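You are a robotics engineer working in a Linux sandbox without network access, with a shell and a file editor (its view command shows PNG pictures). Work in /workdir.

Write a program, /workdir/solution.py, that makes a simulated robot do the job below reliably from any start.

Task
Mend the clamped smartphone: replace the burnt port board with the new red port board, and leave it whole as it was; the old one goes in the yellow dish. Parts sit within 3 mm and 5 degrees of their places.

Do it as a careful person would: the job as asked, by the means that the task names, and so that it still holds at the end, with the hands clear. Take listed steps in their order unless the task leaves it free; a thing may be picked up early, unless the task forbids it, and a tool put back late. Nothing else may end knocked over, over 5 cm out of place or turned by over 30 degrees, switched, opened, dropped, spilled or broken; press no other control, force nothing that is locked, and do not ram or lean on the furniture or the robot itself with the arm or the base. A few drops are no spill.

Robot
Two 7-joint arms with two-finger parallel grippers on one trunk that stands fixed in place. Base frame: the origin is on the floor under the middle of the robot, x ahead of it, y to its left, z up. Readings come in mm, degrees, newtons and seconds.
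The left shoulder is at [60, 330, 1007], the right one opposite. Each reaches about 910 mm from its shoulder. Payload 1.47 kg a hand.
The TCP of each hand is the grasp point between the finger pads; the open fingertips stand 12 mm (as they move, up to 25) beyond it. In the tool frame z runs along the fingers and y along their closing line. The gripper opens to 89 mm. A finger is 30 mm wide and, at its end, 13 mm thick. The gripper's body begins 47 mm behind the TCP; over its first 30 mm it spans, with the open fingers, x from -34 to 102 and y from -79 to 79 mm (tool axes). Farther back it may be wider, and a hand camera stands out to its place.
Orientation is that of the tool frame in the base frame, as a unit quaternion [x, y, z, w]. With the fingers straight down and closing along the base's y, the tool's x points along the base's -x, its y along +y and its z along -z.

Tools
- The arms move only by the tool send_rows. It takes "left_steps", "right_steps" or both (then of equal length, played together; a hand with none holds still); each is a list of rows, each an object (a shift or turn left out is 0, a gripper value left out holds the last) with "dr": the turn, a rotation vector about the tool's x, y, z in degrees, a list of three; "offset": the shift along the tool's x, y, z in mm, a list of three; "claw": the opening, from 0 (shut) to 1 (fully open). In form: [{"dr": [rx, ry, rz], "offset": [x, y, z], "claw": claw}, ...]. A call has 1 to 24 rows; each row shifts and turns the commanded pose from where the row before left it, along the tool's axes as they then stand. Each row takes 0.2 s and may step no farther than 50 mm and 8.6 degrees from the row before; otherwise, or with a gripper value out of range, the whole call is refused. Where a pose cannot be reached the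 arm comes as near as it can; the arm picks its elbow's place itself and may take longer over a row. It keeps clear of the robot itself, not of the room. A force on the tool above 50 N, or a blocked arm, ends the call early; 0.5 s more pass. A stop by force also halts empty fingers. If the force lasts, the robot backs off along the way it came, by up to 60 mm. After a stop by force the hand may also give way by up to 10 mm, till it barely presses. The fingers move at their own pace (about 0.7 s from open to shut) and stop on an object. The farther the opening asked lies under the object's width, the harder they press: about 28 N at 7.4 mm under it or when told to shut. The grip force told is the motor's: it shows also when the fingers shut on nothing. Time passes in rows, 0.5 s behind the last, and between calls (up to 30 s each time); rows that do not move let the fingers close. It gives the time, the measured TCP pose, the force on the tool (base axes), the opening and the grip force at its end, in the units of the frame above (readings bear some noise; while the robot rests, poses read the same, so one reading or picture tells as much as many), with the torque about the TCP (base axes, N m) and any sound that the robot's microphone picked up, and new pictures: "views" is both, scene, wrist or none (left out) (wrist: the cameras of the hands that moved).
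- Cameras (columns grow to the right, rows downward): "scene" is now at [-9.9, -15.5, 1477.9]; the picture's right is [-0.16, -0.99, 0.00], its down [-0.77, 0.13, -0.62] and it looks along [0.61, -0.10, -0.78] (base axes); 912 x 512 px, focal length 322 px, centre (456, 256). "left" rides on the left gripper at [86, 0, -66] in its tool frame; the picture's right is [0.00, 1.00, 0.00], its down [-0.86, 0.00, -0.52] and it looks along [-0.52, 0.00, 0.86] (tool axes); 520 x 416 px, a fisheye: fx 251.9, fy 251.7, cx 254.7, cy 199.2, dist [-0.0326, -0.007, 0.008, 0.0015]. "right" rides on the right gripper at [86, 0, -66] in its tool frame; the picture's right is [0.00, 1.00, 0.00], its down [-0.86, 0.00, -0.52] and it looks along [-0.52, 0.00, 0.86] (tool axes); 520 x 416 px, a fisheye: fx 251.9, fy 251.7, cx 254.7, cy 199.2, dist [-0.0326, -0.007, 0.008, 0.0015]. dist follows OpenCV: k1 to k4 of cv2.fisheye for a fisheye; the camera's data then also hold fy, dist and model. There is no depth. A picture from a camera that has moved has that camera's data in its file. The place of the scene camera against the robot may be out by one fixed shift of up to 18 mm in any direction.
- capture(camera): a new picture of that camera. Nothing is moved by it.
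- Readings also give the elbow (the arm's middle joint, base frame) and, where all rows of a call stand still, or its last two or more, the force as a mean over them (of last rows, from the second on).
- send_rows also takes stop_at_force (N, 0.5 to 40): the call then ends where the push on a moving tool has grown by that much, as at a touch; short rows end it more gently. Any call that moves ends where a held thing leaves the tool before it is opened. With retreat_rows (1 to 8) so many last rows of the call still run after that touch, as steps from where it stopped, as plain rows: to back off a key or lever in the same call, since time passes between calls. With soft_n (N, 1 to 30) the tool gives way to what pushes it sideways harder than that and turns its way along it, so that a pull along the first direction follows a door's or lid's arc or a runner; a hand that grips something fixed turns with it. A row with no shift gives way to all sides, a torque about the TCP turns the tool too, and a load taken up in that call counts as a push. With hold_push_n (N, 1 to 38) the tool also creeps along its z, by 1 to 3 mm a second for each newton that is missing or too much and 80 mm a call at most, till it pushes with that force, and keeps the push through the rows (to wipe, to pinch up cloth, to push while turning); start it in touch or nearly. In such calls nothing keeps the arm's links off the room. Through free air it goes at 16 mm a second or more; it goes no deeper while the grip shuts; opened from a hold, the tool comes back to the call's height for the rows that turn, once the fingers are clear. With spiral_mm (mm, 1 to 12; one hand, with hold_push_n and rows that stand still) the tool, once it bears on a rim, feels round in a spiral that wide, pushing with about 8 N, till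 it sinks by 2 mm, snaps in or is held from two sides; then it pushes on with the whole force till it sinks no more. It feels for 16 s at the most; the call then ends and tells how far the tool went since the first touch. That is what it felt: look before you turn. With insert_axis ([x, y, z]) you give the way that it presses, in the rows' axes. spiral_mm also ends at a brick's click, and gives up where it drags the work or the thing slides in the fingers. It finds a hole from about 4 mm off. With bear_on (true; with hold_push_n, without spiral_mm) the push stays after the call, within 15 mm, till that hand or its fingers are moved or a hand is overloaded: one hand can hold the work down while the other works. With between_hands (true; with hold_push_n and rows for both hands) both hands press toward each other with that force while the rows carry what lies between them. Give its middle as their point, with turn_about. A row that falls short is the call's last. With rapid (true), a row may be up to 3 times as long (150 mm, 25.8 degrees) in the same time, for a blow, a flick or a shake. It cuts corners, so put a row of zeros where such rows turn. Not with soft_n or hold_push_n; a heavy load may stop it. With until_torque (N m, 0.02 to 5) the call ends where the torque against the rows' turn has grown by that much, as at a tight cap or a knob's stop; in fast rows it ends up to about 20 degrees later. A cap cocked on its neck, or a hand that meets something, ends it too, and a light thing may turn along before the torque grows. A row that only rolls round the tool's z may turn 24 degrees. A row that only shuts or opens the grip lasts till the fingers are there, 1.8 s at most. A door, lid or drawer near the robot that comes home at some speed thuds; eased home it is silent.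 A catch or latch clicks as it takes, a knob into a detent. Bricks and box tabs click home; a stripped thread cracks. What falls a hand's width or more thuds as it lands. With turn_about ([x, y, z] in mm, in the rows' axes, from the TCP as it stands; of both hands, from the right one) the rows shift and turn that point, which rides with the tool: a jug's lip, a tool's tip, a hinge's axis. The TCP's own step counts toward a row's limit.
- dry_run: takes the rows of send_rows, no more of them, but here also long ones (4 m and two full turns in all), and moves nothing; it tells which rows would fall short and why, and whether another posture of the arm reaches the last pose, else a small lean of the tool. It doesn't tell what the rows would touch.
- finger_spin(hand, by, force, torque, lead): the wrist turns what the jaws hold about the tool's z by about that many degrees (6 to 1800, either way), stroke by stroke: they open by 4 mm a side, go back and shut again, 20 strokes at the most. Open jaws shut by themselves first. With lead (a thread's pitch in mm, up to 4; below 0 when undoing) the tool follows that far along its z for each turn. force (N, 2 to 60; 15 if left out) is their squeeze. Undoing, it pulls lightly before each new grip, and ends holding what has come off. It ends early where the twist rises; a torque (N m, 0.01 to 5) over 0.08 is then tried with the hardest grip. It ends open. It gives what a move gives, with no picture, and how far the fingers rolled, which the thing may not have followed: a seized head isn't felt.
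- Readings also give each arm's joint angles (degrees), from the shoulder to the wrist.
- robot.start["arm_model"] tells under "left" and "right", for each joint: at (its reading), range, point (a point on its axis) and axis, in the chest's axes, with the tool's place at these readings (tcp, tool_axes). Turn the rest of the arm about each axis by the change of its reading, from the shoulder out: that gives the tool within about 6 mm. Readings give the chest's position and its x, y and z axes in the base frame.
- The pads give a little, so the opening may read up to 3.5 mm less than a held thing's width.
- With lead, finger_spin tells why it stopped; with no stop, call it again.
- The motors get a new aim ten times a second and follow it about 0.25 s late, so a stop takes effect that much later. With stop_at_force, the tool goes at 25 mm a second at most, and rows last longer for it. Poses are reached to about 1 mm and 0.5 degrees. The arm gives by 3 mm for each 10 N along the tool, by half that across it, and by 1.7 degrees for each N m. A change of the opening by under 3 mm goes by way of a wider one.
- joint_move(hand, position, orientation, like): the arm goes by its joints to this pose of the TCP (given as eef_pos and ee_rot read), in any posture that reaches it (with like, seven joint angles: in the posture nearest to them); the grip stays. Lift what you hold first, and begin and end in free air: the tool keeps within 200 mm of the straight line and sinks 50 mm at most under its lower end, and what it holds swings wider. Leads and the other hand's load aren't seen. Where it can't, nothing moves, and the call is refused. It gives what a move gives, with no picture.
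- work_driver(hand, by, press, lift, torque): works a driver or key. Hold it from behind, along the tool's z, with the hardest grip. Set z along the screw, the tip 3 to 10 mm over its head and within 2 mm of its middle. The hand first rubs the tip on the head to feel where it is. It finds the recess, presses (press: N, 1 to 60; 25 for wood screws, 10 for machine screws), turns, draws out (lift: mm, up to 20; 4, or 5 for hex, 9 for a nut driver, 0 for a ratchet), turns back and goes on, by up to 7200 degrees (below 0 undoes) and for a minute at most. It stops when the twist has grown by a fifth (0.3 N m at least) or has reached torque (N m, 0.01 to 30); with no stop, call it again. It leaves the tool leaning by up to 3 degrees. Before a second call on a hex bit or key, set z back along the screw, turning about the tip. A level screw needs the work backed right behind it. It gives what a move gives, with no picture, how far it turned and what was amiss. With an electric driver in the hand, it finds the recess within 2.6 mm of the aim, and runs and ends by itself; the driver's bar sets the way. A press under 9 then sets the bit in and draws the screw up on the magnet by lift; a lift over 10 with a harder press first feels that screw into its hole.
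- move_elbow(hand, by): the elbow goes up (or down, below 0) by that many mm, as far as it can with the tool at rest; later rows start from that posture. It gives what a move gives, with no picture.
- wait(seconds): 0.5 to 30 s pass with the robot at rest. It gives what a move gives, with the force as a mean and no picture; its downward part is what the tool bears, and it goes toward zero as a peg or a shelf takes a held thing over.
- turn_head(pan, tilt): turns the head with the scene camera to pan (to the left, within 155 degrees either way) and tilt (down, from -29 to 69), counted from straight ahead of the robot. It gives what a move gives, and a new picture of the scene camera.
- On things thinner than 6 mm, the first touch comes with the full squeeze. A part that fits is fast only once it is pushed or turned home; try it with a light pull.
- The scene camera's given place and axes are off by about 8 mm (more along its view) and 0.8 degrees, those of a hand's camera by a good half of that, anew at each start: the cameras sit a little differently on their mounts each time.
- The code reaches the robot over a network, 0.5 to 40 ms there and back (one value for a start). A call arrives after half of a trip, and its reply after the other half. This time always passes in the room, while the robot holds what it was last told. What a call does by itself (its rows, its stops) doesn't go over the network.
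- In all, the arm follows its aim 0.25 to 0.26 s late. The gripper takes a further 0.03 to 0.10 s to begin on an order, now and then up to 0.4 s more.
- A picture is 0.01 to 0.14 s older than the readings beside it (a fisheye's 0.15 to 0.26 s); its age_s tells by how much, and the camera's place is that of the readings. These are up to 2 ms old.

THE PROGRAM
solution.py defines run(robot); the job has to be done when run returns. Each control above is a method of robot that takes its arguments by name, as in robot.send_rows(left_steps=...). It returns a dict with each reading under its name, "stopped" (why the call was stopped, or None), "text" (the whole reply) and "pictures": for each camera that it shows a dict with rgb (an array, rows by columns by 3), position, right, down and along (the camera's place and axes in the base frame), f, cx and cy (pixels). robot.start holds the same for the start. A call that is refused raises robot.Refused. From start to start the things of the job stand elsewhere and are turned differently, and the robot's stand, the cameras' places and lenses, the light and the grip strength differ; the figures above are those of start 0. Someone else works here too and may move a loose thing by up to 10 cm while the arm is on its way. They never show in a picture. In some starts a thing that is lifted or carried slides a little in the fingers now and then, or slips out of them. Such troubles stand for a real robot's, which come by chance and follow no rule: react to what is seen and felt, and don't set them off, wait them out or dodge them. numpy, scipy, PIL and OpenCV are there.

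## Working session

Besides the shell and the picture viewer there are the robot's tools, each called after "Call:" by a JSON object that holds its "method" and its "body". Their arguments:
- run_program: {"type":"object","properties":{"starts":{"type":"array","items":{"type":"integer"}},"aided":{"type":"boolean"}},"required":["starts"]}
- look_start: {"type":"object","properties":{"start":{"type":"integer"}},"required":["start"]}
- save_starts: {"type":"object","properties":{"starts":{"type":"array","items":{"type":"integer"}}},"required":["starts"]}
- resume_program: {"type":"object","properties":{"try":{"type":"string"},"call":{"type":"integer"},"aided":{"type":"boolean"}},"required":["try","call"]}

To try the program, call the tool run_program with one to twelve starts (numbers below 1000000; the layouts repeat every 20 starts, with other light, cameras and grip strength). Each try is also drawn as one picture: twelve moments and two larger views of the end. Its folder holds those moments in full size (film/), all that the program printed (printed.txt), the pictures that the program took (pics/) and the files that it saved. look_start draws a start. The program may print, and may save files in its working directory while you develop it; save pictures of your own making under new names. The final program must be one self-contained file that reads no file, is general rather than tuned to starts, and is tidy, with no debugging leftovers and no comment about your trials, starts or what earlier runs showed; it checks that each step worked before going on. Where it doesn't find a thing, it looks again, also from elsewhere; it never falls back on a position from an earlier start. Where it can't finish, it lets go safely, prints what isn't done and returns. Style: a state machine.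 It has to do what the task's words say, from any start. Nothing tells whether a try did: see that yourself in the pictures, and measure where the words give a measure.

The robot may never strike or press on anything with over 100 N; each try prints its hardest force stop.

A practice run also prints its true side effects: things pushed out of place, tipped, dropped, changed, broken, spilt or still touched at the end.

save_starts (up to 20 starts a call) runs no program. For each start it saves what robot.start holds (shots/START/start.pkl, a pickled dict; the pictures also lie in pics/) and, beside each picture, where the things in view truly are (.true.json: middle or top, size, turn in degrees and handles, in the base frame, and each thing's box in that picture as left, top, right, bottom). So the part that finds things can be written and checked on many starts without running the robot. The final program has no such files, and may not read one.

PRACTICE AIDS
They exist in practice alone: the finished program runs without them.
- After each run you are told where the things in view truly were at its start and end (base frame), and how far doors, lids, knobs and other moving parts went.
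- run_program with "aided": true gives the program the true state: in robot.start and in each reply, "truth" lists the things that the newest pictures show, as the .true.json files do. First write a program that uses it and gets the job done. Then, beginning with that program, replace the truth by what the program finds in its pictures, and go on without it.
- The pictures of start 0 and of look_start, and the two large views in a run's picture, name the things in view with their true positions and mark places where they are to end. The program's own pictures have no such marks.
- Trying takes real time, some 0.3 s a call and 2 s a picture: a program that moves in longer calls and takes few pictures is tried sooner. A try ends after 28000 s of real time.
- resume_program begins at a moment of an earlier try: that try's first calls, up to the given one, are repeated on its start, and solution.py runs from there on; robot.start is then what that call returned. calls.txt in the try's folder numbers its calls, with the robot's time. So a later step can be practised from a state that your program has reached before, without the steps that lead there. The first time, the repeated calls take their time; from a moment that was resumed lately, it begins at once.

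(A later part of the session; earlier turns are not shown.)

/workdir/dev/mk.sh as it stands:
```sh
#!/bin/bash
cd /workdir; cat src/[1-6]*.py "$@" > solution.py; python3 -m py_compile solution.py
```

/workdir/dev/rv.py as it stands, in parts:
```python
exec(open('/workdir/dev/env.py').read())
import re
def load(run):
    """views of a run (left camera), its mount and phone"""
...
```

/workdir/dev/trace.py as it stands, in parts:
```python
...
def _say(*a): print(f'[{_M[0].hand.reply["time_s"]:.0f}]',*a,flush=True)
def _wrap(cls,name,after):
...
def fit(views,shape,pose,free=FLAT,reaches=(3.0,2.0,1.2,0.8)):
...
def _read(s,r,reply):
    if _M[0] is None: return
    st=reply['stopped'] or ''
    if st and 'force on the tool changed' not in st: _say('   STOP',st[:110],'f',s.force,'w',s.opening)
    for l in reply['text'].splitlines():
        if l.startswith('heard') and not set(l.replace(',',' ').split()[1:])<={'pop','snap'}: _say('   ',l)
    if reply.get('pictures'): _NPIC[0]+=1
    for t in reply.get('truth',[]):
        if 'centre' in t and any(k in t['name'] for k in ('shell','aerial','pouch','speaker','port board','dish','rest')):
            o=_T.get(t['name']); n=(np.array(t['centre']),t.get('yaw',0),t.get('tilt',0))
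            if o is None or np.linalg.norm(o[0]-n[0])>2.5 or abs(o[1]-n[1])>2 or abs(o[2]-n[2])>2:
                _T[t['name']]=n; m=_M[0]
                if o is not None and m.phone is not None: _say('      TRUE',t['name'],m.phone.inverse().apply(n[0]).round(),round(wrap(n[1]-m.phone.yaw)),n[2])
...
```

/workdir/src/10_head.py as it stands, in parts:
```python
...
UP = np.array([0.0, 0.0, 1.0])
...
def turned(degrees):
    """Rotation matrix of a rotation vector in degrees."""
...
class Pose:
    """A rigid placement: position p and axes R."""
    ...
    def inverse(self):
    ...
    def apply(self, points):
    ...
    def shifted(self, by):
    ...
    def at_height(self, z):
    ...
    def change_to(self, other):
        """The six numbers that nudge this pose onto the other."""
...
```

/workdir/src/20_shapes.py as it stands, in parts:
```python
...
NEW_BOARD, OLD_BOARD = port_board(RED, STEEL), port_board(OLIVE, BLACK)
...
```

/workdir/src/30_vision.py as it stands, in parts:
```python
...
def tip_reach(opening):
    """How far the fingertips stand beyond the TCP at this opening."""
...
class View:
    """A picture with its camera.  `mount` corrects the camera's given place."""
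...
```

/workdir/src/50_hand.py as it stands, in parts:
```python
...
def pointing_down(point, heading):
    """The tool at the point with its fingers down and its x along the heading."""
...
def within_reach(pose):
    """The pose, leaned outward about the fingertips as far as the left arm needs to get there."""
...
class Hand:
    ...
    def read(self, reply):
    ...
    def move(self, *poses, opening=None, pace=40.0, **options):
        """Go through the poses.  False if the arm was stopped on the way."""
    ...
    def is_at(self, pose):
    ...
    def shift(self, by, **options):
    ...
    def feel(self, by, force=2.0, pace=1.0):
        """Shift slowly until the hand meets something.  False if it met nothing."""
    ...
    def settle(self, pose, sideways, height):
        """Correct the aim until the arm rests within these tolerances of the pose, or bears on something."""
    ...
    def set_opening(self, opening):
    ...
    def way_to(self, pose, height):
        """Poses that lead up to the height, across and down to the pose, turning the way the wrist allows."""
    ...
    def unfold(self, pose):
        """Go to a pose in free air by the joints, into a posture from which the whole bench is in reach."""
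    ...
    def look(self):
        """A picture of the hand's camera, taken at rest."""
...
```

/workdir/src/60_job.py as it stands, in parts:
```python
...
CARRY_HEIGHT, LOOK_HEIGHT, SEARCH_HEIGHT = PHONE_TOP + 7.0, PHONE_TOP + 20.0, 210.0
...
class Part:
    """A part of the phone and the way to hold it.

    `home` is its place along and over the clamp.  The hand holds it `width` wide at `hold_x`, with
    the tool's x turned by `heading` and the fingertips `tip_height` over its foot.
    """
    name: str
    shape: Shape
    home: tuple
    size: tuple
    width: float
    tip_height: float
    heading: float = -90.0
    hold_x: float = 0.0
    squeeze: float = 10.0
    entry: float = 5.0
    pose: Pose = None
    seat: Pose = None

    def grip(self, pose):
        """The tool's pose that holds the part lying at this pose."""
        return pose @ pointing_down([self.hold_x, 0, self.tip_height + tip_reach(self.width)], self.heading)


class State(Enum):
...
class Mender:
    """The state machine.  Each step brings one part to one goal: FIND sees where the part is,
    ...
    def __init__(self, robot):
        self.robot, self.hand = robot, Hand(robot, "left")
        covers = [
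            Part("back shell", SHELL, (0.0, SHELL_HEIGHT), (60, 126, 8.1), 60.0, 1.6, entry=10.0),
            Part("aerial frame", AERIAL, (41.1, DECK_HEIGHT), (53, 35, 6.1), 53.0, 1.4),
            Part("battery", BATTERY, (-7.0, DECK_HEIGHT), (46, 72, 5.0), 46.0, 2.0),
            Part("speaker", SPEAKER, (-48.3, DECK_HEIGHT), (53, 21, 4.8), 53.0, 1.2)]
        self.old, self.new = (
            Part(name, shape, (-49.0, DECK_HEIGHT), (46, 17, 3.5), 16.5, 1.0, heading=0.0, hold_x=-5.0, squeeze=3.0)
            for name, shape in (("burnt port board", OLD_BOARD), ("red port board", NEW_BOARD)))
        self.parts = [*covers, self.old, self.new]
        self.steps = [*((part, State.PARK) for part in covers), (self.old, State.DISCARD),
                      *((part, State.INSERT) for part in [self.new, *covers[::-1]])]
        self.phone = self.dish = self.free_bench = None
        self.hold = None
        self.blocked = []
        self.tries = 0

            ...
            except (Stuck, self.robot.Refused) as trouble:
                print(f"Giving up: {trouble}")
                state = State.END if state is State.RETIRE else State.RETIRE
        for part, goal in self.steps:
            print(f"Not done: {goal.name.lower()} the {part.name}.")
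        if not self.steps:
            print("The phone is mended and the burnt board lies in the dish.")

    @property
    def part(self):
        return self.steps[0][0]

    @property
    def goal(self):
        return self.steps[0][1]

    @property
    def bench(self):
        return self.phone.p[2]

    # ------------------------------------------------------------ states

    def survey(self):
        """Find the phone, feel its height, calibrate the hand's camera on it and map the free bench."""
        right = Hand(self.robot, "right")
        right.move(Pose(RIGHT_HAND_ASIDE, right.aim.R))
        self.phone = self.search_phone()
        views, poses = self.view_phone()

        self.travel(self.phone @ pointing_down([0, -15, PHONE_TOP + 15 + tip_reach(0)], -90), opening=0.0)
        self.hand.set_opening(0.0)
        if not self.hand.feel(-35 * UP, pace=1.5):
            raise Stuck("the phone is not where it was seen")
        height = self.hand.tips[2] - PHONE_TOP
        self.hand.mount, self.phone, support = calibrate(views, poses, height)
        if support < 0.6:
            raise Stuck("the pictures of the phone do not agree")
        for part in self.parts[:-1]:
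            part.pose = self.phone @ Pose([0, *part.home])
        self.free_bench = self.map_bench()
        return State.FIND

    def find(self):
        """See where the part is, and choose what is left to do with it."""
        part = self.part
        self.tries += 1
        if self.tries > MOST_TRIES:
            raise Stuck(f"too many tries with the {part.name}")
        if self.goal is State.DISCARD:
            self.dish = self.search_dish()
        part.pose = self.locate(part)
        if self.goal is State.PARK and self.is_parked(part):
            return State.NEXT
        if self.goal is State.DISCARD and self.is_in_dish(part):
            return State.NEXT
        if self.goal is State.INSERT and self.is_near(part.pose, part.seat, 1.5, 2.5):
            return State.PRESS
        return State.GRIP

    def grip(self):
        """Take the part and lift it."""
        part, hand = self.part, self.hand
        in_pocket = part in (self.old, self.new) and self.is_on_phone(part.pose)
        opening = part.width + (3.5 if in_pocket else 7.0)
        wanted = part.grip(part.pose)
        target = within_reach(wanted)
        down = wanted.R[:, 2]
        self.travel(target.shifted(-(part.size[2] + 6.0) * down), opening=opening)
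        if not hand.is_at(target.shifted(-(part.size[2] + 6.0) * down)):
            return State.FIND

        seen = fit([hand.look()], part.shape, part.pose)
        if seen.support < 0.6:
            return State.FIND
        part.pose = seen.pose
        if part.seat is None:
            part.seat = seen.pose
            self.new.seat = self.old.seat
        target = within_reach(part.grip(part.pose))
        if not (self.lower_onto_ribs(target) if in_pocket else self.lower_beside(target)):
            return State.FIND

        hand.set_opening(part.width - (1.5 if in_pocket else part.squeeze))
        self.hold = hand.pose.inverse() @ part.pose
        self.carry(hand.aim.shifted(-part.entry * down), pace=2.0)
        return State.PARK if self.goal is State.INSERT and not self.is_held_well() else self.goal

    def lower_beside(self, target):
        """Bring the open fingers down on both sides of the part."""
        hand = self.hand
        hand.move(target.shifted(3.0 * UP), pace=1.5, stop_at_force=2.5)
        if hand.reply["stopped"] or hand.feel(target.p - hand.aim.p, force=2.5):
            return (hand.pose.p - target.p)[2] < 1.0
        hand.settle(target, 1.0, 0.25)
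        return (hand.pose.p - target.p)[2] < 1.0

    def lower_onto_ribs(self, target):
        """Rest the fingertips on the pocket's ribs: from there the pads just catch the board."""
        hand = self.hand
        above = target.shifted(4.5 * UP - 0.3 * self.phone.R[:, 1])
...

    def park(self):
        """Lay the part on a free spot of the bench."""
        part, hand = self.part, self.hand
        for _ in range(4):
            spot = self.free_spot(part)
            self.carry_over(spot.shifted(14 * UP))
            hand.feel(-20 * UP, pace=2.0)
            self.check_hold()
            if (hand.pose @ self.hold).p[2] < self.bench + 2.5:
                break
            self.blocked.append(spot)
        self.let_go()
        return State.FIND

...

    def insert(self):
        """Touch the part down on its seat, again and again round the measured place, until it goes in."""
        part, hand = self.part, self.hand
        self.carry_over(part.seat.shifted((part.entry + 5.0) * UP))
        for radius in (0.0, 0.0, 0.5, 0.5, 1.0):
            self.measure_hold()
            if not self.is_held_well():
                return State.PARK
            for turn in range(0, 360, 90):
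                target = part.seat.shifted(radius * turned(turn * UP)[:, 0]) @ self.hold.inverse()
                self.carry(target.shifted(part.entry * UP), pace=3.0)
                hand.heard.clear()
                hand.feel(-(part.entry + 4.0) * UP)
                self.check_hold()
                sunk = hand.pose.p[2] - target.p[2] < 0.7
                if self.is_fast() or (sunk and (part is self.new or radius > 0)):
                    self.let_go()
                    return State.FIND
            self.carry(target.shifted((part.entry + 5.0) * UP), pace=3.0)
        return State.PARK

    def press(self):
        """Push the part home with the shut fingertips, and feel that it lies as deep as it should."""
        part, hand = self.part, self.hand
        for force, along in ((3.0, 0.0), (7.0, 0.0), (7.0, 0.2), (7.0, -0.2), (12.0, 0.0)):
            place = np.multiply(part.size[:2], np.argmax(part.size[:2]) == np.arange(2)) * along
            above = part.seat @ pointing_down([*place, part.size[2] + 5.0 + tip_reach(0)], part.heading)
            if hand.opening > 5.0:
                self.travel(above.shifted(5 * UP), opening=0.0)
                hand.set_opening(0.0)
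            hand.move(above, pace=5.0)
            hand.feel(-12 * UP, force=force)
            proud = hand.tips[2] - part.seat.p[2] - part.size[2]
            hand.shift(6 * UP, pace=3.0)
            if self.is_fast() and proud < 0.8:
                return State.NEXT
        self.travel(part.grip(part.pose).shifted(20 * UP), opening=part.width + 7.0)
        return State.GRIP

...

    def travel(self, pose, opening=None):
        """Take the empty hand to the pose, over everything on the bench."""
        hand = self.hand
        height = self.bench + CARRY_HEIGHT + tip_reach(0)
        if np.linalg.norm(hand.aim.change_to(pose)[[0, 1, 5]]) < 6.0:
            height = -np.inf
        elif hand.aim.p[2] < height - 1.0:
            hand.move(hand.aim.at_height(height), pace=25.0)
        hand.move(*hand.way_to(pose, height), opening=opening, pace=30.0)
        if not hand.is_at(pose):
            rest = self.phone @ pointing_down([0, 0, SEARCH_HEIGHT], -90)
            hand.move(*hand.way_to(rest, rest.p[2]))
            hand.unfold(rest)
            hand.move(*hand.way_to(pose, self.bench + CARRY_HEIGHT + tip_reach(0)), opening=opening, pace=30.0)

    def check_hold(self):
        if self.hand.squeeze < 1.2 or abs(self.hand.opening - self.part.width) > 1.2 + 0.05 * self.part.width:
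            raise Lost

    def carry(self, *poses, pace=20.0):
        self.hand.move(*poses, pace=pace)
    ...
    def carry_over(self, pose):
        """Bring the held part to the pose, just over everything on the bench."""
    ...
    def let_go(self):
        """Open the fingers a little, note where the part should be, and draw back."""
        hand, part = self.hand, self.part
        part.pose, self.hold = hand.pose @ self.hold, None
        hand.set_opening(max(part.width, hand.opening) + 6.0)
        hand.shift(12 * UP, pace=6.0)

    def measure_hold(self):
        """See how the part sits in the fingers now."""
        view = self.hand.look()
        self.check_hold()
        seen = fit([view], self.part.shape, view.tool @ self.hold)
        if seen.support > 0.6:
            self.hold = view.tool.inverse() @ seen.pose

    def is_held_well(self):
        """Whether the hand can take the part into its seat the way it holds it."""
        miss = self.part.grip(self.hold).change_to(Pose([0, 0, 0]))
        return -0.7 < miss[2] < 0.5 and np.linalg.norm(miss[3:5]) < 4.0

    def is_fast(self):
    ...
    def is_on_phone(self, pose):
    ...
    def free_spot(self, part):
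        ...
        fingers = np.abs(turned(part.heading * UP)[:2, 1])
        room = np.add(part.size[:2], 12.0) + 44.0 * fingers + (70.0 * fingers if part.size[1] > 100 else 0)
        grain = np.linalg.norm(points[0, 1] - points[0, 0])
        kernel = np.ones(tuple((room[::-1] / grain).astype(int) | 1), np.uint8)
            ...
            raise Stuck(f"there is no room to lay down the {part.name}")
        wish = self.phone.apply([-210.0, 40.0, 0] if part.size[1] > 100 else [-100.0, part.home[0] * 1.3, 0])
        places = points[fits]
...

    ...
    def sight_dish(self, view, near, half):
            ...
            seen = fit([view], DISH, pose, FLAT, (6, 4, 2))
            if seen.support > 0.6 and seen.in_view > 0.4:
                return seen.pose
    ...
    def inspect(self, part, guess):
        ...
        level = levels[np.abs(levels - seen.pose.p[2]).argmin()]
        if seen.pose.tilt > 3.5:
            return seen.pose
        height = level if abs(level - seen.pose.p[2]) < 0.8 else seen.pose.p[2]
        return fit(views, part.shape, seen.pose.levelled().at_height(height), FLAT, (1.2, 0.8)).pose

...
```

View /workdir/pics/a.png

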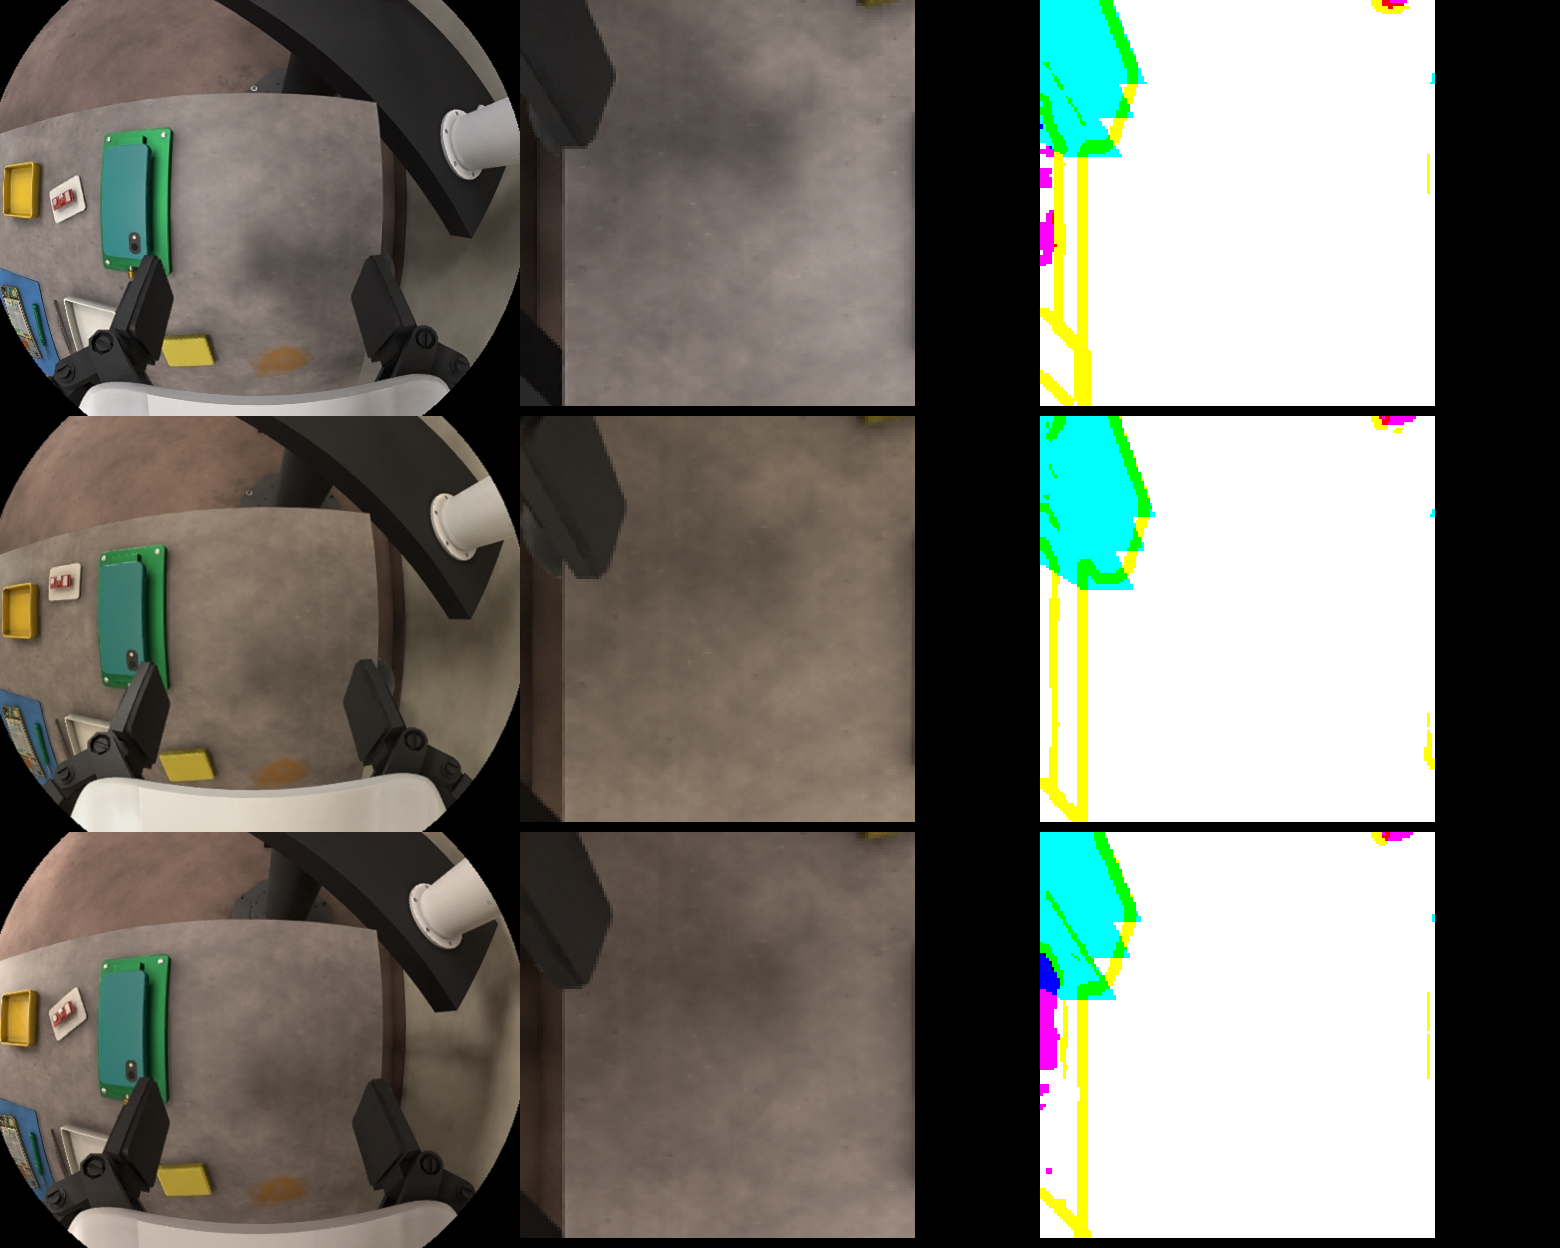

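```bash
cd /workdir; python3 - <<'EOF'
s=open('src/60_job.py').read()
def rep(a,b):
    global s
    assert s.count(a)==1,(s.count(a),a)
    s=s.replace(a,b)
rep('''        room = np.add(part.size[:2], 12.0) + 44.0 * fingers + (70.0 * fingers if part.size[1] > 100 else 0)
''','''        room = np.add(part.size[:2], 16.0) + 44.0 * fingers
''')
rep('''[-210.0, 40.0, 0] if part.size[1] > 100 else [-100.0, part.home[0] * 1.3, 0]''','''[-215.0, 80.0, 0] if part.size[1] > 100 else [-110.0, part.home[0] * 1.5, 0]''')
rep('''(46, 17, 3.5), 16.5, 1.0, heading=0.0, hold_x=-5.0, squeeze=3.0)''','''(46, 17, 3.2), 16.5, -1.5, heading=0.0, hold_x=-5.0)''')
a=s.index('    def grip(self):\n'); b=s.index('    def park(self):')
s=s[:a]+'''    def grip(self):
        """Take the part and lift it."""
        part, hand = self.part, self.hand
        on_ribs = part.is_board and self.is_on_phone(part.pose)
        above = within_reach(part.grip(part.pose)).shifted((part.size[2] + 6.0 - part.tip_height) * UP)
        if not self.travel(above, opening=part.width + (3.5 if on_ribs else 7.0)):
            return State.FIND

        seen = fit([hand.look()], part.shape, part.pose)
        if seen.support < 0.6:
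            return State.FIND
        part.pose = seen.pose
        if part.seat is None:
            part.seat = seen.pose
            self.new.seat = self.old.seat
        target = within_reach(part.grip(part.pose))
        if not (self.lower_to_board(target) if part.is_board else self.lower_beside(target)):
            return State.FIND

        height = part.pose.inverse().apply(hand.tips)[2]
        hand.set_opening(part.width - (np.interp(height, [-1.0, 0.3], [4.0, 1.5]) if part.is_board else 10.0))
        self.hold = hand.pose.inverse() @ part.pose
        self.carry(hand.aim.shifted((part.entry + 1.0) * UP), pace=2.0)
        return State.PARK if self.goal is State.INSERT and not self.is_held_well() else self.goal

    def lower_beside(self, target):
        """Bring the open fingers down on both sides of the part."""
        hand = self.hand
        hand.move(target.shifted(3.0 * UP), pace=1.5, stop_at_force=2.5)
        if hand.reply["stopped"] or hand.feel(target.p - hand.aim.p, force=2.5):
            return (hand.pose.p - target.p)[2] < 1.0
        hand.settle(target, 1.0, 0.25)
        return (hand.pose.p - target.p)[2] < 1.0

    def lower_to_board(self, target):
        """A board is thin: take the fingertips past its edges, or else rest them on what it lies in."""
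        hand, part = self.hand, self.part
        for _ in range(5):
            hand.move(target.shifted(7.0 * UP - 0.3 * part.pose.R[:, 1]), pace=3.0, stop_at_force=2.5)
            if not hand.feel(-7.5 * UP, force=1.5):
                hand.settle(target, 0.7, 0.5)
                return True
            if part.pose.inverse().apply(hand.tips)[2] < 1.8:
                hand.shift(-1.0 * UP)
                return True
        return False

'''+s[b:]
rep('''    squeeze: float = 10.0
''','')
rep('''    def grip(self, pose):
        """The tool's''','''    @property
    def is_board(self):
        return self.shape in (OLD_BOARD, NEW_BOARD)

    def grip(self, pose):
        """The tool's''')
a=s.index('    def insert(self):'); b=s.index('    def press(self):')
s=s[:a]+'''    def insert(self):
        """Touch the part down on its seat, again and again round the measured place, until it goes in."""
        part, hand = self.part, self.hand
        self.carry_over(part.seat.shifted((part.entry + 7.0) * UP))
        for radius in (0.0, 0.0, 0.5, 0.5, 1.0):
            self.measure_hold()
            if not self.is_held_well():
                return State.PARK
            for turn in range(0, 360, 90):
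                target = part.seat.shifted(radius * turned(turn * UP)[:, 0]) @ self.hold.inverse()
                self.carry(target.shifted((part.entry + 1.0) * UP), pace=3.0)
                hand.heard.clear()
                hand.feel(-(part.entry + 5.0) * UP)
                self.check_hold()
                miss = part.seat.change_to(hand.pose @ self.hold)
                if part.is_board:
                    arrived = np.abs(miss[:2]).max() < 0.4 and miss[2] < 4.0
                else:
                    arrived = radius > 0 and miss[2] < 0.7
                if arrived or self.is_fast():
                    self.let_go()
                    return State.FIND
            self.carry(target.shifted((part.entry + 7.0) * UP), pace=3.0)
        return State.PARK

'''+s[b:]
a=s.index('    def travel(self'); b=s.index('    def check_hold(self):')
s=s[:a]+'''    def travel(self, pose, opening=None):
        """Take the empty hand over everything on the bench and down to the pose.  False if it did not get there."""
        hand = self.hand
        height = self.bench + CARRY_HEIGHT + tip_reach(0)
        over = pose.at_height(max(pose.p[2], height))
        if hand.aim.p[2] < height - 1.0:
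            hand.move(hand.aim.at_height(height), pace=25.0)
        hand.move(*hand.way_to(over, height), opening=opening, pace=30.0)
        if not hand.is_at(over):
            rest = self.phone @ pointing_down([0, 0, SEARCH_HEIGHT], -90)
            hand.move(*hand.way_to(rest, rest.p[2]))
            hand.unfold(rest)
            hand.move(*hand.way_to(over, height), opening=opening, pace=30.0)
        if opening is not None and abs(hand.opening - opening) > 2.0:
            hand.set_opening(opening)
        if hand.is_at(over) and pose.p[2] < height:
            hand.move(pose, pace=5.0, stop_at_force=4.0)
        return hand.is_at(pose)

'''+s[b:]
rep('''        hand.set_opening(max(part.width, hand.opening) + 6.0)''','''        hand.set_opening(max(part.width, hand.opening) + (4.0 if part.is_board else 6.0))''')
rep('''        return -0.7 < miss[2] < 0.5 and np.linalg.norm(miss[3:5]) < 4.0''','''        return (self.part.is_board or -0.7 < miss[2] < 0.5) and np.linalg.norm(miss[3:5]) < 4.0''')
rep('''            if hand.opening > 5.0:
                self.travel(above.shifted(5 * UP), opening=0.0)
                hand.set_opening(0.0)
            hand.move(above, pace=5.0)
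''','''            self.travel(above, opening=0.0)
''')
rep('''        self.travel(part.grip(part.pose).shifted(20 * UP), opening=part.width + 7.0)
        return State.GRIP''','''        return State.GRIP''')
rep('''opening=0.0)
        self.hand.set_opening(0.0)
''','''opening=0.0)
''')
rep("if seen.support > 0.6 and seen.in_view > 0.4:","if seen.support > 0.45 and seen.in_view > 0.4:")
open('src/60_job.py','w').write(s)
EOF
cat > dev/log.sh <<'EOF'
#!/bin/bash
# log.sh run [pattern to start from]
grep -v 'fit inspect' /workdir/runs/$1/printed.txt | sed -n "/${2:-.}/,\$p" | cut -c1-170
EOF
chmod +x dev/log.sh; dev/mk.sh dev/trace.py
```

```text
(no output)
```

Call:
{"method": "run_program", "body": {"starts": [2], "aided": true}}

```text
start 2: the program ran to its end; ended at 446 s after 348 calls; force stops 0; side effects: none; picture: runs/026_start2/film.png
truly, at the start (base frame, mm): red port board middle [578.0, -45.0, 794.0], turned -45.0 degrees; back shell middle [530.0, 78.0, 807.0], turned -45.0 degrees; yellow dish top [686.0, -99.0, 784.0], turned -45.0 degrees; felt cleaning pad middle [622.0, 255.0, 788.0]; board rest middle [578.0, -45.0, 786.0], turned -45.0 degrees; yellow dish middle [686.0, -99.0, 791.0], turned -45.0 degrees; white parts tray middle [728.0, 163.0, 790.0], turned -45.0 degrees
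truly, at the end (base frame, mm): back shell middle [530.0, 78.0, 807.0], turned -45.0 degrees; burnt port board middle [686.0, -98.0, 786.0], turned -33.0 degrees; yellow dish top [685.0, -100.0, 784.0], turned -45.0 degrees; board rest middle [578.0, -45.0, 786.0], turned -45.0 degrees; felt cleaning pad middle [622.0, 255.0, 788.0]; white parts tray middle [728.0, 163.0, 790.0], turned -45.0 degrees; yellow dish middle [685.0, -100.0, 791.0], turned -45.0 degrees; tweezer leg middle [791.0, 106.0, 784.0], turned to -0.0 degrees (shut 0.0, open 4.0); precision screwdriver middle [867.0, 82.0, 788.0], turned 39.0 degrees; charging board middle [880.0, -23.0, 788.0], turned -37.0 degrees; red scrap tray middle [834.0, 297.0, 800.0], turned -45.0 degrees; fitted battery middle [912.0, 19.0, 788.0], turned -37.0 degrees; open phone middle [919.0, 29.0, 787.0], turned -37.0 degrees
truly, parts that move: tweezer leg turns from 0 (shut) to 4 (open) degrees: -0 at the start, -0 to -0 on the way, -0 at the end
8]    feel insert 2.0 True tips [ 0.01 -2.83 31.7 ] part (0.0,-0.6,29.8;0.2 t0.2) w 60.0 ['snap']
[399]       TRUE back shell [ 1. -3. 30.] 0 4
[400] INSERT back shell -> FIND (0.0,-0.6,29.8;0.2 t0.2) ['snap'] 
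[402]    fit inspect SHELL 1 4 (1.0,-4.2,29.7;0.9) s0.70 v0.84 pic 68
[402]    candidates ['(1.0,-4.2,29.8;0.9)']
[402]    fit inspect SHELL 1 4 (1.2,-4.5,30.5;1.0) s0.72 v0.84 pic 68
[406]    fit inspect SHELL 2 4 (1.0,-4.1,29.5;0.9) s0.66 v0.92 pic 69
[406]    fit inspect SHELL 2 6 (-0.0,-3.6,26.4;-0.3 t3.4) s0.91 v0.92 pic 69
[406]    fit inspect SHELL 2 3 (-0.2,-3.1,26.4;-0.1) s0.46 v0.92 pic 69
[406] FIND back shell -> GRIP (-0.2,-3.1,26.4;-0.1) ['snap'] q [59. 24.]
[408]    fit grip SHELL 1 3 (0.1,-3.1,26.4;0.3) s0.46 v1.00 pic 70
[408] GRIP back shell -> FIND (-0.2,-3.1,26.4;-0.1) ['snap'] 
[411]    fit inspect SHELL 1 4 (1.3,-4.1,29.7;1.0) s0.74 v0.84 pic 71
[411]    candidates ['(1.3,-4.1,29.7;1.0)']
[411]    fit inspect SHELL 1 4 (1.4,-4.3,30.2;1.0) s0.72 v0.84 pic 71
[415]    fit inspect SHELL 2 4 (1.1,-4.0,29.5;0.9) s0.63 v0.92 pic 72
[415]    fit inspect SHELL 2 6 (0.1,-3.6,26.5;-0.4 t3.6) s0.91 v0.92 pic 72
[415] FIND back shell -> GRIP (0.1,-3.6,26.5;-0.4 t3.6) ['snap'] q [59. 24.]
[418]    fit grip SHELL 1 3 (0.2,-4.0,26.5;-0.3 t3.6) s0.92 v1.00 pic 73
[421]    feel lower_beside 2.5 False tips [ 0.8  -5.41 28.77] part  w 66.8 ['snap']
[424]    close 50.0 w 59.8 gf 25.7 tip 1.78 fz 0.2 ['snap']
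[425]       TRUE back shell [-0. -2. 41.] 0 4
[425] GRIP back shell -> INSERT (0.2,-4.0,26.5;-0.3 t3.6) ['snap'] 
[426]       TRUE back shell [-0.  0. 44.] 0 1
[427]    fit measure_hold SHELL 1 3 (0.5,0.0,39.2;-0.3 t0.2) s0.84 v0.95 pic 74
[428]       TRUE back shell [ 1. -1. 38.] 0 1
[431]       TRUE back shell [-0.  0. 27.] 0 0
[431]    feel insert 2.0 True tips [ 0.34 -1.55 24.97] part (0.3,1.1,23.2;-0.2 t0.3) w 59.8 ['snap']
[433] INSERT back shell -> FIND (0.3,1.1,23.2;-0.2 t0.3) ['snap'] 
[436]    fit inspect SHELL 1 4 (-0.2,-0.1,22.9;-0.4) s0.91 v0.84 pic 75
[438]    fit inspect SHELL 2 4 (-0.0,-0.3,23.3;-0.3) s0.92 v0.92 pic 76
[438]    fit inspect SHELL 2 6 (-0.0,-0.3,23.2;-0.2 t0.2) s0.93 v0.92 pic 76
[438]    fit inspect SHELL 2 3 (-0.2,0.1,22.6;-0.3) s0.85 v0.92 pic 76
[438] FIND back shell -> PRESS (-0.2,0.1,22.6;-0.3) ['snap'] q [57. 24.]
[442]    feel press 3.0 True tips [-0.93 -0.84 30.89] part  w 0.3 ['snap']
[443] PRESS back shell -> NEXT (-0.2,0.1,22.6;-0.3) ['snap'] 
The phone is mended and the burnt board lies in the dish.
```

```bash
cd /workdir; dev/log.sh 026_start2 'FIND speaker -> NEXT' | grep -v TRUE
```

```text
[159] FIND speaker -> NEXT (-109.8,-72.3,0.0;0.9) ['pop'] q [90. -1.]
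[162]    fit sight_dish DISH 1 3 (234.4,-14.5,0.0;-179.4) s0.49 v1.00 pic 30
[168] FIND burnt port board -> GRIP (0.1,-49.0,23.4;-0.1)  q [89. 37.]
[171]    fit grip OLD_BOARD 1 3 (-0.4,-48.9,23.4;-0.2) s0.89 v1.00 pic 33
[174]    feel lower_to_board 1.5 True tips [ -4.35 -49.3   24.5 ] part  w 19.8 
[176]    close 15.0 w 16.4 gf 4.4 tip 0.94 fz 2.0 
[177] GRIP burnt port board -> DISCARD (-0.4,-48.9,23.4;-0.2) ['pop'] 
[181]    fit sight_dish DISH 1 3 (275.4,-4.2,0.0;99.5) s0.00 v0.00 pic 34
[181]    fit sight_dish DISH 1 3 (234.4,-15.1,0.0;-179.8) s0.61 v0.64 pic 34
[186]    feel discard 1.5 True tips [231.28 -17.12   7.67] part (235.0,-16.8,7.6;10.3 t12.8) w 16.4 ['pop']
[188] DISCARD burnt port board -> FIND (235.0,-16.8,4.0;10.3) ['pop'] 
[192]    fit sight_dish DISH 1 3 (234.4,-15.7,0.0;-179.2) s0.76 v1.00 pic 35
[198] FIND burnt port board -> NEXT (234.4,-14.9,4.0;11.7) ['pop'] q [56. 65.]
[201]    candidates ['(120.8,-53.2,12.5;-0.5)', '(233.8,-14.9,4.5;11.4)', '(135.3,-55.5,2.6;9.0)']
[209] FIND red port board -> GRIP (120.5,-53.4,12.0;-0.4)  q [67. 50.]
[213]    fit grip NEW_BOARD 1 3 (120.8,-53.1,12.0;-0.5) s0.95 v1.00 pic 41
[216]    feel lower_to_board 1.5 False tips [114.03 -53.4    9.67] part  w 23.6 
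[217]    close 12.5 w 17.2 gf 16.0 tip -1.87 fz -0.6 
[218] GRIP red port board -> INSERT (120.8,-53.1,12.0;-0.5)  
[222]    fit measure_hold NEW_BOARD 1 3 (-1.3,-49.3,34.5;-0.4 t0.1) s0.84 v1.00 pic 42
[224]    feel insert 2.0 True tips [ -3.44 -48.48  24.23] part (-0.4,-48.4,26.1;-0.3 t0.1) w 17.2 
[227]    feel insert 2.0 True tips [ -3.79 -49.54  24.43] part (-0.8,-49.5,26.3;-0.3 t0.1) w 17.2 
[230]    feel insert 2.0 True tips [ -3.51 -48.98  24.43] part (-0.5,-48.9,26.3;-0.3 t0.1) w 17.2 
[232] INSERT red port board -> FIND (-0.5,-48.9,26.3;-0.3 t0.1)  
[237] FIND red port board -> PRESS (-0.1,-49.0,25.2;-0.4)  q [83. 30.]
[241]    feel press 3.0 True tips [  1.28 -50.08  26.7 ] part  w 0.0 ['snap']
[242] PRESS red port board -> NEXT (-0.1,-49.0,25.2;-0.4) ['snap'] 
[249] FIND speaker -> GRIP (-109.9,-72.1,-0.9;0.6)  q [78. -0.]
[253]    fit grip SPEAKER 1 3 (-109.9,-71.7,-0.9;0.2) s0.97 v1.00 pic 47
[256]    feel lower_beside 2.5 False tips [-109.26  -71.64    0.73] part  w 59.6 
[258]    close 43.0 w 52.9 gf 26.4 tip 1.3 fz -0.5 
[259] GRIP speaker -> INSERT (-109.9,-71.7,-0.9;0.2)  
[262]    fit measure_hold SPEAKER 1 3 (1.4,-50.0,33.9;-0.2 t0.3) s0.97 v0.99 pic 48
[265]    feel insert 2.0 True tips [  0.11 -49.04  25.16] part (-0.1,-47.5,23.8;-0.6 t0.2) w 53.3 
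[269]    feel insert 2.0 True tips [  0.31 -51.24  24.06] part (0.1,-49.7,22.7;-0.6 t0.2) w 53.3 
[272]    feel insert 2.0 True tips [ -1.53 -50.13  25.26] part (-1.8,-48.6,23.9;-0.1 t0.3) w 53.3 
[275]    feel insert 2.0 True tips [  0.7  -51.22  25.06] part (0.4,-49.7,23.7;-0.5 t0.1) w 53.3 
[277]    fit measure_hold SPEAKER 1 3 (-0.8,-49.8,35.4;-0.4 t0.3) s0.97 v0.99 pic 49
[281]    feel insert 2.0 True tips [  0.44 -51.03  24.16] part (0.2,-49.6,22.8;-0.2 t0.3) w 53.3 
[284]    feel insert 2.0 True tips [  0.09 -48.13  24.46] part (-0.2,-46.7,23.1;-0.3 t0.3) w 53.3 ['snap']
[286] INSERT speaker -> FIND (-0.2,-46.7,23.1;-0.3 t0.3) ['snap'] 
[292] FIND speaker -> PRESS (-0.1,-48.4,23.4;-0.3) ['snap'] q [69. 23.]
[296]    feel press 3.0 True tips [ -0.56 -49.11  28.  ] part  w 0.0 ['snap']
[297] PRESS speaker -> NEXT (-0.1,-48.4,23.4;-0.3) ['snap'] 
[303] FIND battery -> GRIP (-104.4,53.5,0.0;-0.1)  q [63. 11.]
[306]    fit grip BATTERY 1 3 (-104.3,53.2,0.0;-0.0) s0.96 v1.00 pic 54
[309]    feel lower_beside 2.5 False tips [-105.48   54.66    4.19] part  w 52.9 
[311]    close 36.0 w 46.0 gf 24.9 tip 2.18 fz 0.7 
[312] GRIP battery -> INSERT (-104.3,53.2,0.0;-0.0)  
[315]    fit measure_hold BATTERY 1 3 (-1.7,-7.1,35.4;-0.2 t0.2) s0.72 v0.89 pic 55
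[319]    feel insert 2.0 True tips [ 0.14 -6.5  25.68] part (0.1,-5.8,23.5;-0.0 t0.3) w 46.0 ['snap']
[320] INSERT battery -> FIND (0.1,-5.8,23.5;-0.0 t0.3) ['snap', 'pop'] 
[325] FIND battery -> PRESS (-0.3,-7.0,23.4;0.0) ['snap', 'pop'] q [63. 25.]
[329]    feel press 3.0 True tips [ 0.46 -6.15 28.6 ] part  w 0.1 ['snap', 'pop', 'snap']
[330] PRESS battery -> NEXT (-0.3,-7.0,23.4;0.0) ['snap', 'pop', 'snap'] 
[335] FIND aerial frame -> GRIP (-109.0,-12.8,0.0;0.2)  q [65.  3.]
[339]    fit grip AERIAL 1 3 (-109.0,-13.0,0.0;0.1) s0.96 v1.00 pic 60
[342]    feel lower_beside 2.5 False tips [-109.14  -12.21    2.37] part  w 59.8 
[343]    close 43.0 w 53.0 gf 26.7 tip 1.21 fz -0.3 
[344] GRIP aerial frame -> INSERT (-109.0,-13.0,0.0;0.1)  
[348]    fit measure_hold AERIAL 1 3 (0.8,41.1,33.4;-0.0 t0.2) s0.99 v0.98 pic 61
[351]    feel insert 2.0 True tips [ 0.15 41.72 24.61] part (0.2,42.6,23.4;-0.6 t0.2) w 53.0 ['snap']
[353] INSERT aerial frame -> FIND (0.2,42.6,23.4;-0.6 t0.2) ['snap'] 
[358] FIND aerial frame -> PRESS (0.2,41.0,23.4;-0.4) ['snap'] q [56. 27.]
[362]    feel press 3.0 True tips [-0.56 41.58 29.29] part  w 0.2 ['snap']
[363] PRESS aerial frame -> NEXT (0.2,41.0,23.4;-0.4) ['snap'] 
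[370] FIND back shell -> GRIP (-189.5,80.0,0.0;-0.2)  q [52. -3.]
[374]    fit grip SHELL 1 3 (-189.4,80.2,0.0;0.1) s0.86 v1.00 pic 66
[377]    feel lower_beside 2.5 False tips [-188.71   80.62    2.44] part  w 66.4 
[384]    close 50.0 w 60.0 gf 27.1 tip 1.9 fz 0.9 
[385] GRIP back shell -> INSERT (-189.4,80.2,0.0;0.1)  
[389]    fit measure_hold SHELL 1 3 (1.9,0.7,37.7;0.0 t0.3) s0.82 v0.95 pic 67
[392]    feel insert 2.0 True tips [ 0.47 -2.57 31.4 ] part (0.5,-0.3,29.5;-0.3 t0.1) w 60.0 
[395]    feel insert 2.0 True tips [-0.52 -2.43 31.6 ] part (-0.5,-0.2,29.7;-0.3 t0.1) w 60.0 ['pop']
[398]    feel insert 2.0 True tips [ 0.01 -2.83 31.7 ] part (0.0,-0.6,29.8;0.2 t0.2) w 60.0 ['snap']
[400] INSERT back shell -> FIND (0.0,-0.6,29.8;0.2 t0.2) ['snap'] 
[402]    candidates ['(1.0,-4.2,29.8;0.9)']
[406] FIND back shell -> GRIP (-0.2,-3.1,26.4;-0.1) ['snap'] q [59. 24.]
[408]    fit grip SHELL 1 3 (0.1,-3.1,26.4;0.3) s0.46 v1.00 pic 70
[408] GRIP back shell -> FIND (-0.2,-3.1,26.4;-0.1) ['snap'] 
[411]    candidates ['(1.3,-4.1,29.7;1.0)']
[415] FIND back shell -> GRIP (0.1,-3.6,26.5;-0.4 t3.6) ['snap'] q [59. 24.]
[418]    fit grip SHELL 1 3 (0.2,-4.0,26.5;-0.3 t3.6) s0.92 v1.00 pic 73
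[421]    feel lower_beside 2.5 False tips [ 0.8  -5.41 28.77] part  w 66.8 ['snap']
[424]    close 50.0 w 59.8 gf 25.7 tip 1.78 fz 0.2 ['snap']
[425] GRIP back shell -> INSERT (0.2,-4.0,26.5;-0.3 t3.6) ['snap'] 
[427]    fit measure_hold SHELL 1 3 (0.5,0.0,39.2;-0.3 t0.2) s0.84 v0.95 pic 74
[431]    feel insert 2.0 True tips [ 0.34 -1.55 24.97] part (0.3,1.1,23.2;-0.2 t0.3) w 59.8 ['snap']
[433] INSERT back shell -> FIND (0.3,1.1,23.2;-0.2 t0.3) ['snap'] 
[438] FIND back shell -> PRESS (-0.2,0.1,22.6;-0.3) ['snap'] q [57. 24.]
[442]    feel press 3.0 True tips [-0.93 -0.84 30.89] part  w 0.3 ['snap']
[443] PRESS back shell -> NEXT (-0.2,0.1,22.6;-0.3) ['snap'] 
The phone is mended and the burnt board lies in the dish.
```

```bash
cd /workdir; cat > dev/e12.py <<'EOF'
exec(open('/workdir/dev/env.py').read())
for k in range(0,20,2):
    s=pickle.load(open(f'shots/{k}/start.pkl','rb'))
    v=View(s['pictures']['left']); t=Pose(s['left_eef_pos'],Rotation.from_quat(s['left_ee_rot']).as_matrix())
    print(k,t.change_to(v.tool),v.data['f'],v.data['cx'],v.data['cy'])
EOF
python3 dev/e12.py; grep -n 'heard' runs/026_start2/calls.txt | head -5; head -c 1500 runs/026_start2/calls.txt
```

```text
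0 [-0.    0.59  0.1  -0.06 -0.   -0.01] 251.9 254.7 199.2
2 [ 1.04 -0.35  0.39  0.01  0.12  0.09] 251.9 254.7 199.2
4 [ 1.02 -0.15  0.36  0.03  0.1  -0.06] 251.9 254.7 199.2
6 [ 0.27  0.53  0.63 -0.02  0.15 -0.01] 251.9 254.7 199.2
8 [ 1.11 -0.57  0.12  0.01  0.13 -0.03] 251.9 254.7 199.2
10 [ 0.6   0.54  0.33 -0.08  0.09  0.09] 251.9 254.7 199.2
12 [ 0.61 -0.25  0.65  0.04  0.1  -0.13] 251.9 254.7 199.2
14 [ 1.22 -0.17  0.26 -0.05  0.1   0.01] 251.9 254.7 199.2
16 [ 0.24  0.53  0.18 -0.03  0.12 -0.06] 251.9 254.7 199.2
18 [-0.02 -0.67  0.3   0.01  0.07 -0.03] 251.9 254.7 199.2
1 3.2 s send_rows
2 6.8 s send_rows
3 7.8 s joint_move
4 9.3 s send_rows
5 10.2 s send_rows
6 12.4 s send_rows
7 13.4 s send_rows
8 14.5 s send_rows
9 15.4 s send_rows
10 17.3 s send_rows
11 18.3 s send_rows
12 21.2 s send_rows
13 22.1 s send_rows
14 25.3 s send_rows
15 26.2 s send_rows
16 27.3 s send_rows
17 28.2 s send_rows
18 30.9 s send_rows
19 33.8 s send_rows
20 34.9 s send_rows
21 37.8 s send_rows
22 38.7 s send_rows
23 41.4 s send_rows
24 43.1 s send_rows
25 44.3 s send_rows
26 45.2 s send_rows
27 46.2 s send_rows
28 46.9 s send_rows
29 47.9 s send_rows
30 49.8 s send_rows
31 51.0 s send_rows
32 51.7 s send_rows
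33 52.6 s send_rows
34 54.4 s send_rows
35 57.7 s send_rows
36 59.9 s send_rows
37 60.9 s send_rows
38 61.8 s send_rows
39 62.7 s send_rows
40 64.5 s send_rows
41 65.4 s send_rows
42 66.5 s send_rows
43 67.5 s send_rows
44 69.5 s send_rows
45 70.4 s send_rows
46 71.5 s send_rows
47 72.5 s send_rows
48 73.8 s send_rows
49 74.6 s send_rows
50 75.5 s send_rows
51 77.2 s send_rows
52 78.6 s send_rows
53 79.3 s send_rows
54 80.2 s send_rows
55 81.4 s send_rows
56 83.9 s send_rows
57 86.3 s send_rows
58 87.3 s send_rows
59 88.2 s send_rows
60 89.1 s send_rows
61 90.2 s send_rows
62 91.2 s send_rows
63 92.3 s send_rows
64 93.3 s send_rows
65 94.9 s send_rows
66 95.8 s send_rows
67 97.1 s send_rows
68 98.1 s send_rows
69 99.4 s send_rows
70 100.1 s send_rows
71 101.0 s send_rows
72 102.4 s send_rows
73 103.7 s send_rows
74 104.5 s send_rows
75 105.2 s send_rows
76 105
```

```bash
cd /workdir; python3 - <<'EOF'
s=open('src/60_job.py').read()
def rep(a,b):
    global s
    assert s.count(a)==1,(s.count(a),a)
    s=s.replace(a,b)
rep("seen = fit([view], self.part.shape, view.tool @ self.hold)","seen = fit([view], self.part.shape, self.hand.pose @ self.hold)")
rep("self.hold = view.tool.inverse() @ seen.pose","self.hold = self.hand.pose.inverse() @ seen.pose")
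rep('''        if seen.pose.tilt > 3.5:
            return seen.pose
        height = level if abs(level - seen.pose.p[2]) < 0.8 else seen.pose.p[2]
''','''        above = seen.pose.p[2] - level
        if seen.pose.tilt * np.radians(part.shape.radius) > 1.5 and above > 1.0:
            return seen.pose
        height = level if -2.5 < above < (0.8 if level == levels[-1] else 1.5) else seen.pose.p[2]
''')
rep("                if arrived or self.is_fast():","                if arrived or (self.is_fast() and miss[2] < 2.5):")
open('src/60_job.py','w').write(s)
s=open('dev/trace.py').read()
s=s.replace("""        if l.startswith('heard') and not set(l.replace(',',' ').split()[1:])<={'pop','snap'}: _say('   ',l)""","""        if l.startswith('heard'): _say('   ',l)""")
s+='''
_mh=Mender.measure_hold
def _mh2(s):
    old=s.hold; _mh(s); _say('   hold change',old.change_to(s.hold))
Mender.measure_hold=_mh2
_wrap(Hand,'look',lambda s,r:_say('   camoff',s.pose.change_to(r.tool)) if _NPIC[0]%12==1 else 0)
'''
open('dev/trace.py','w').write(s)
EOF
dev/mk.sh dev/trace.py
```

```text
(no output)
```

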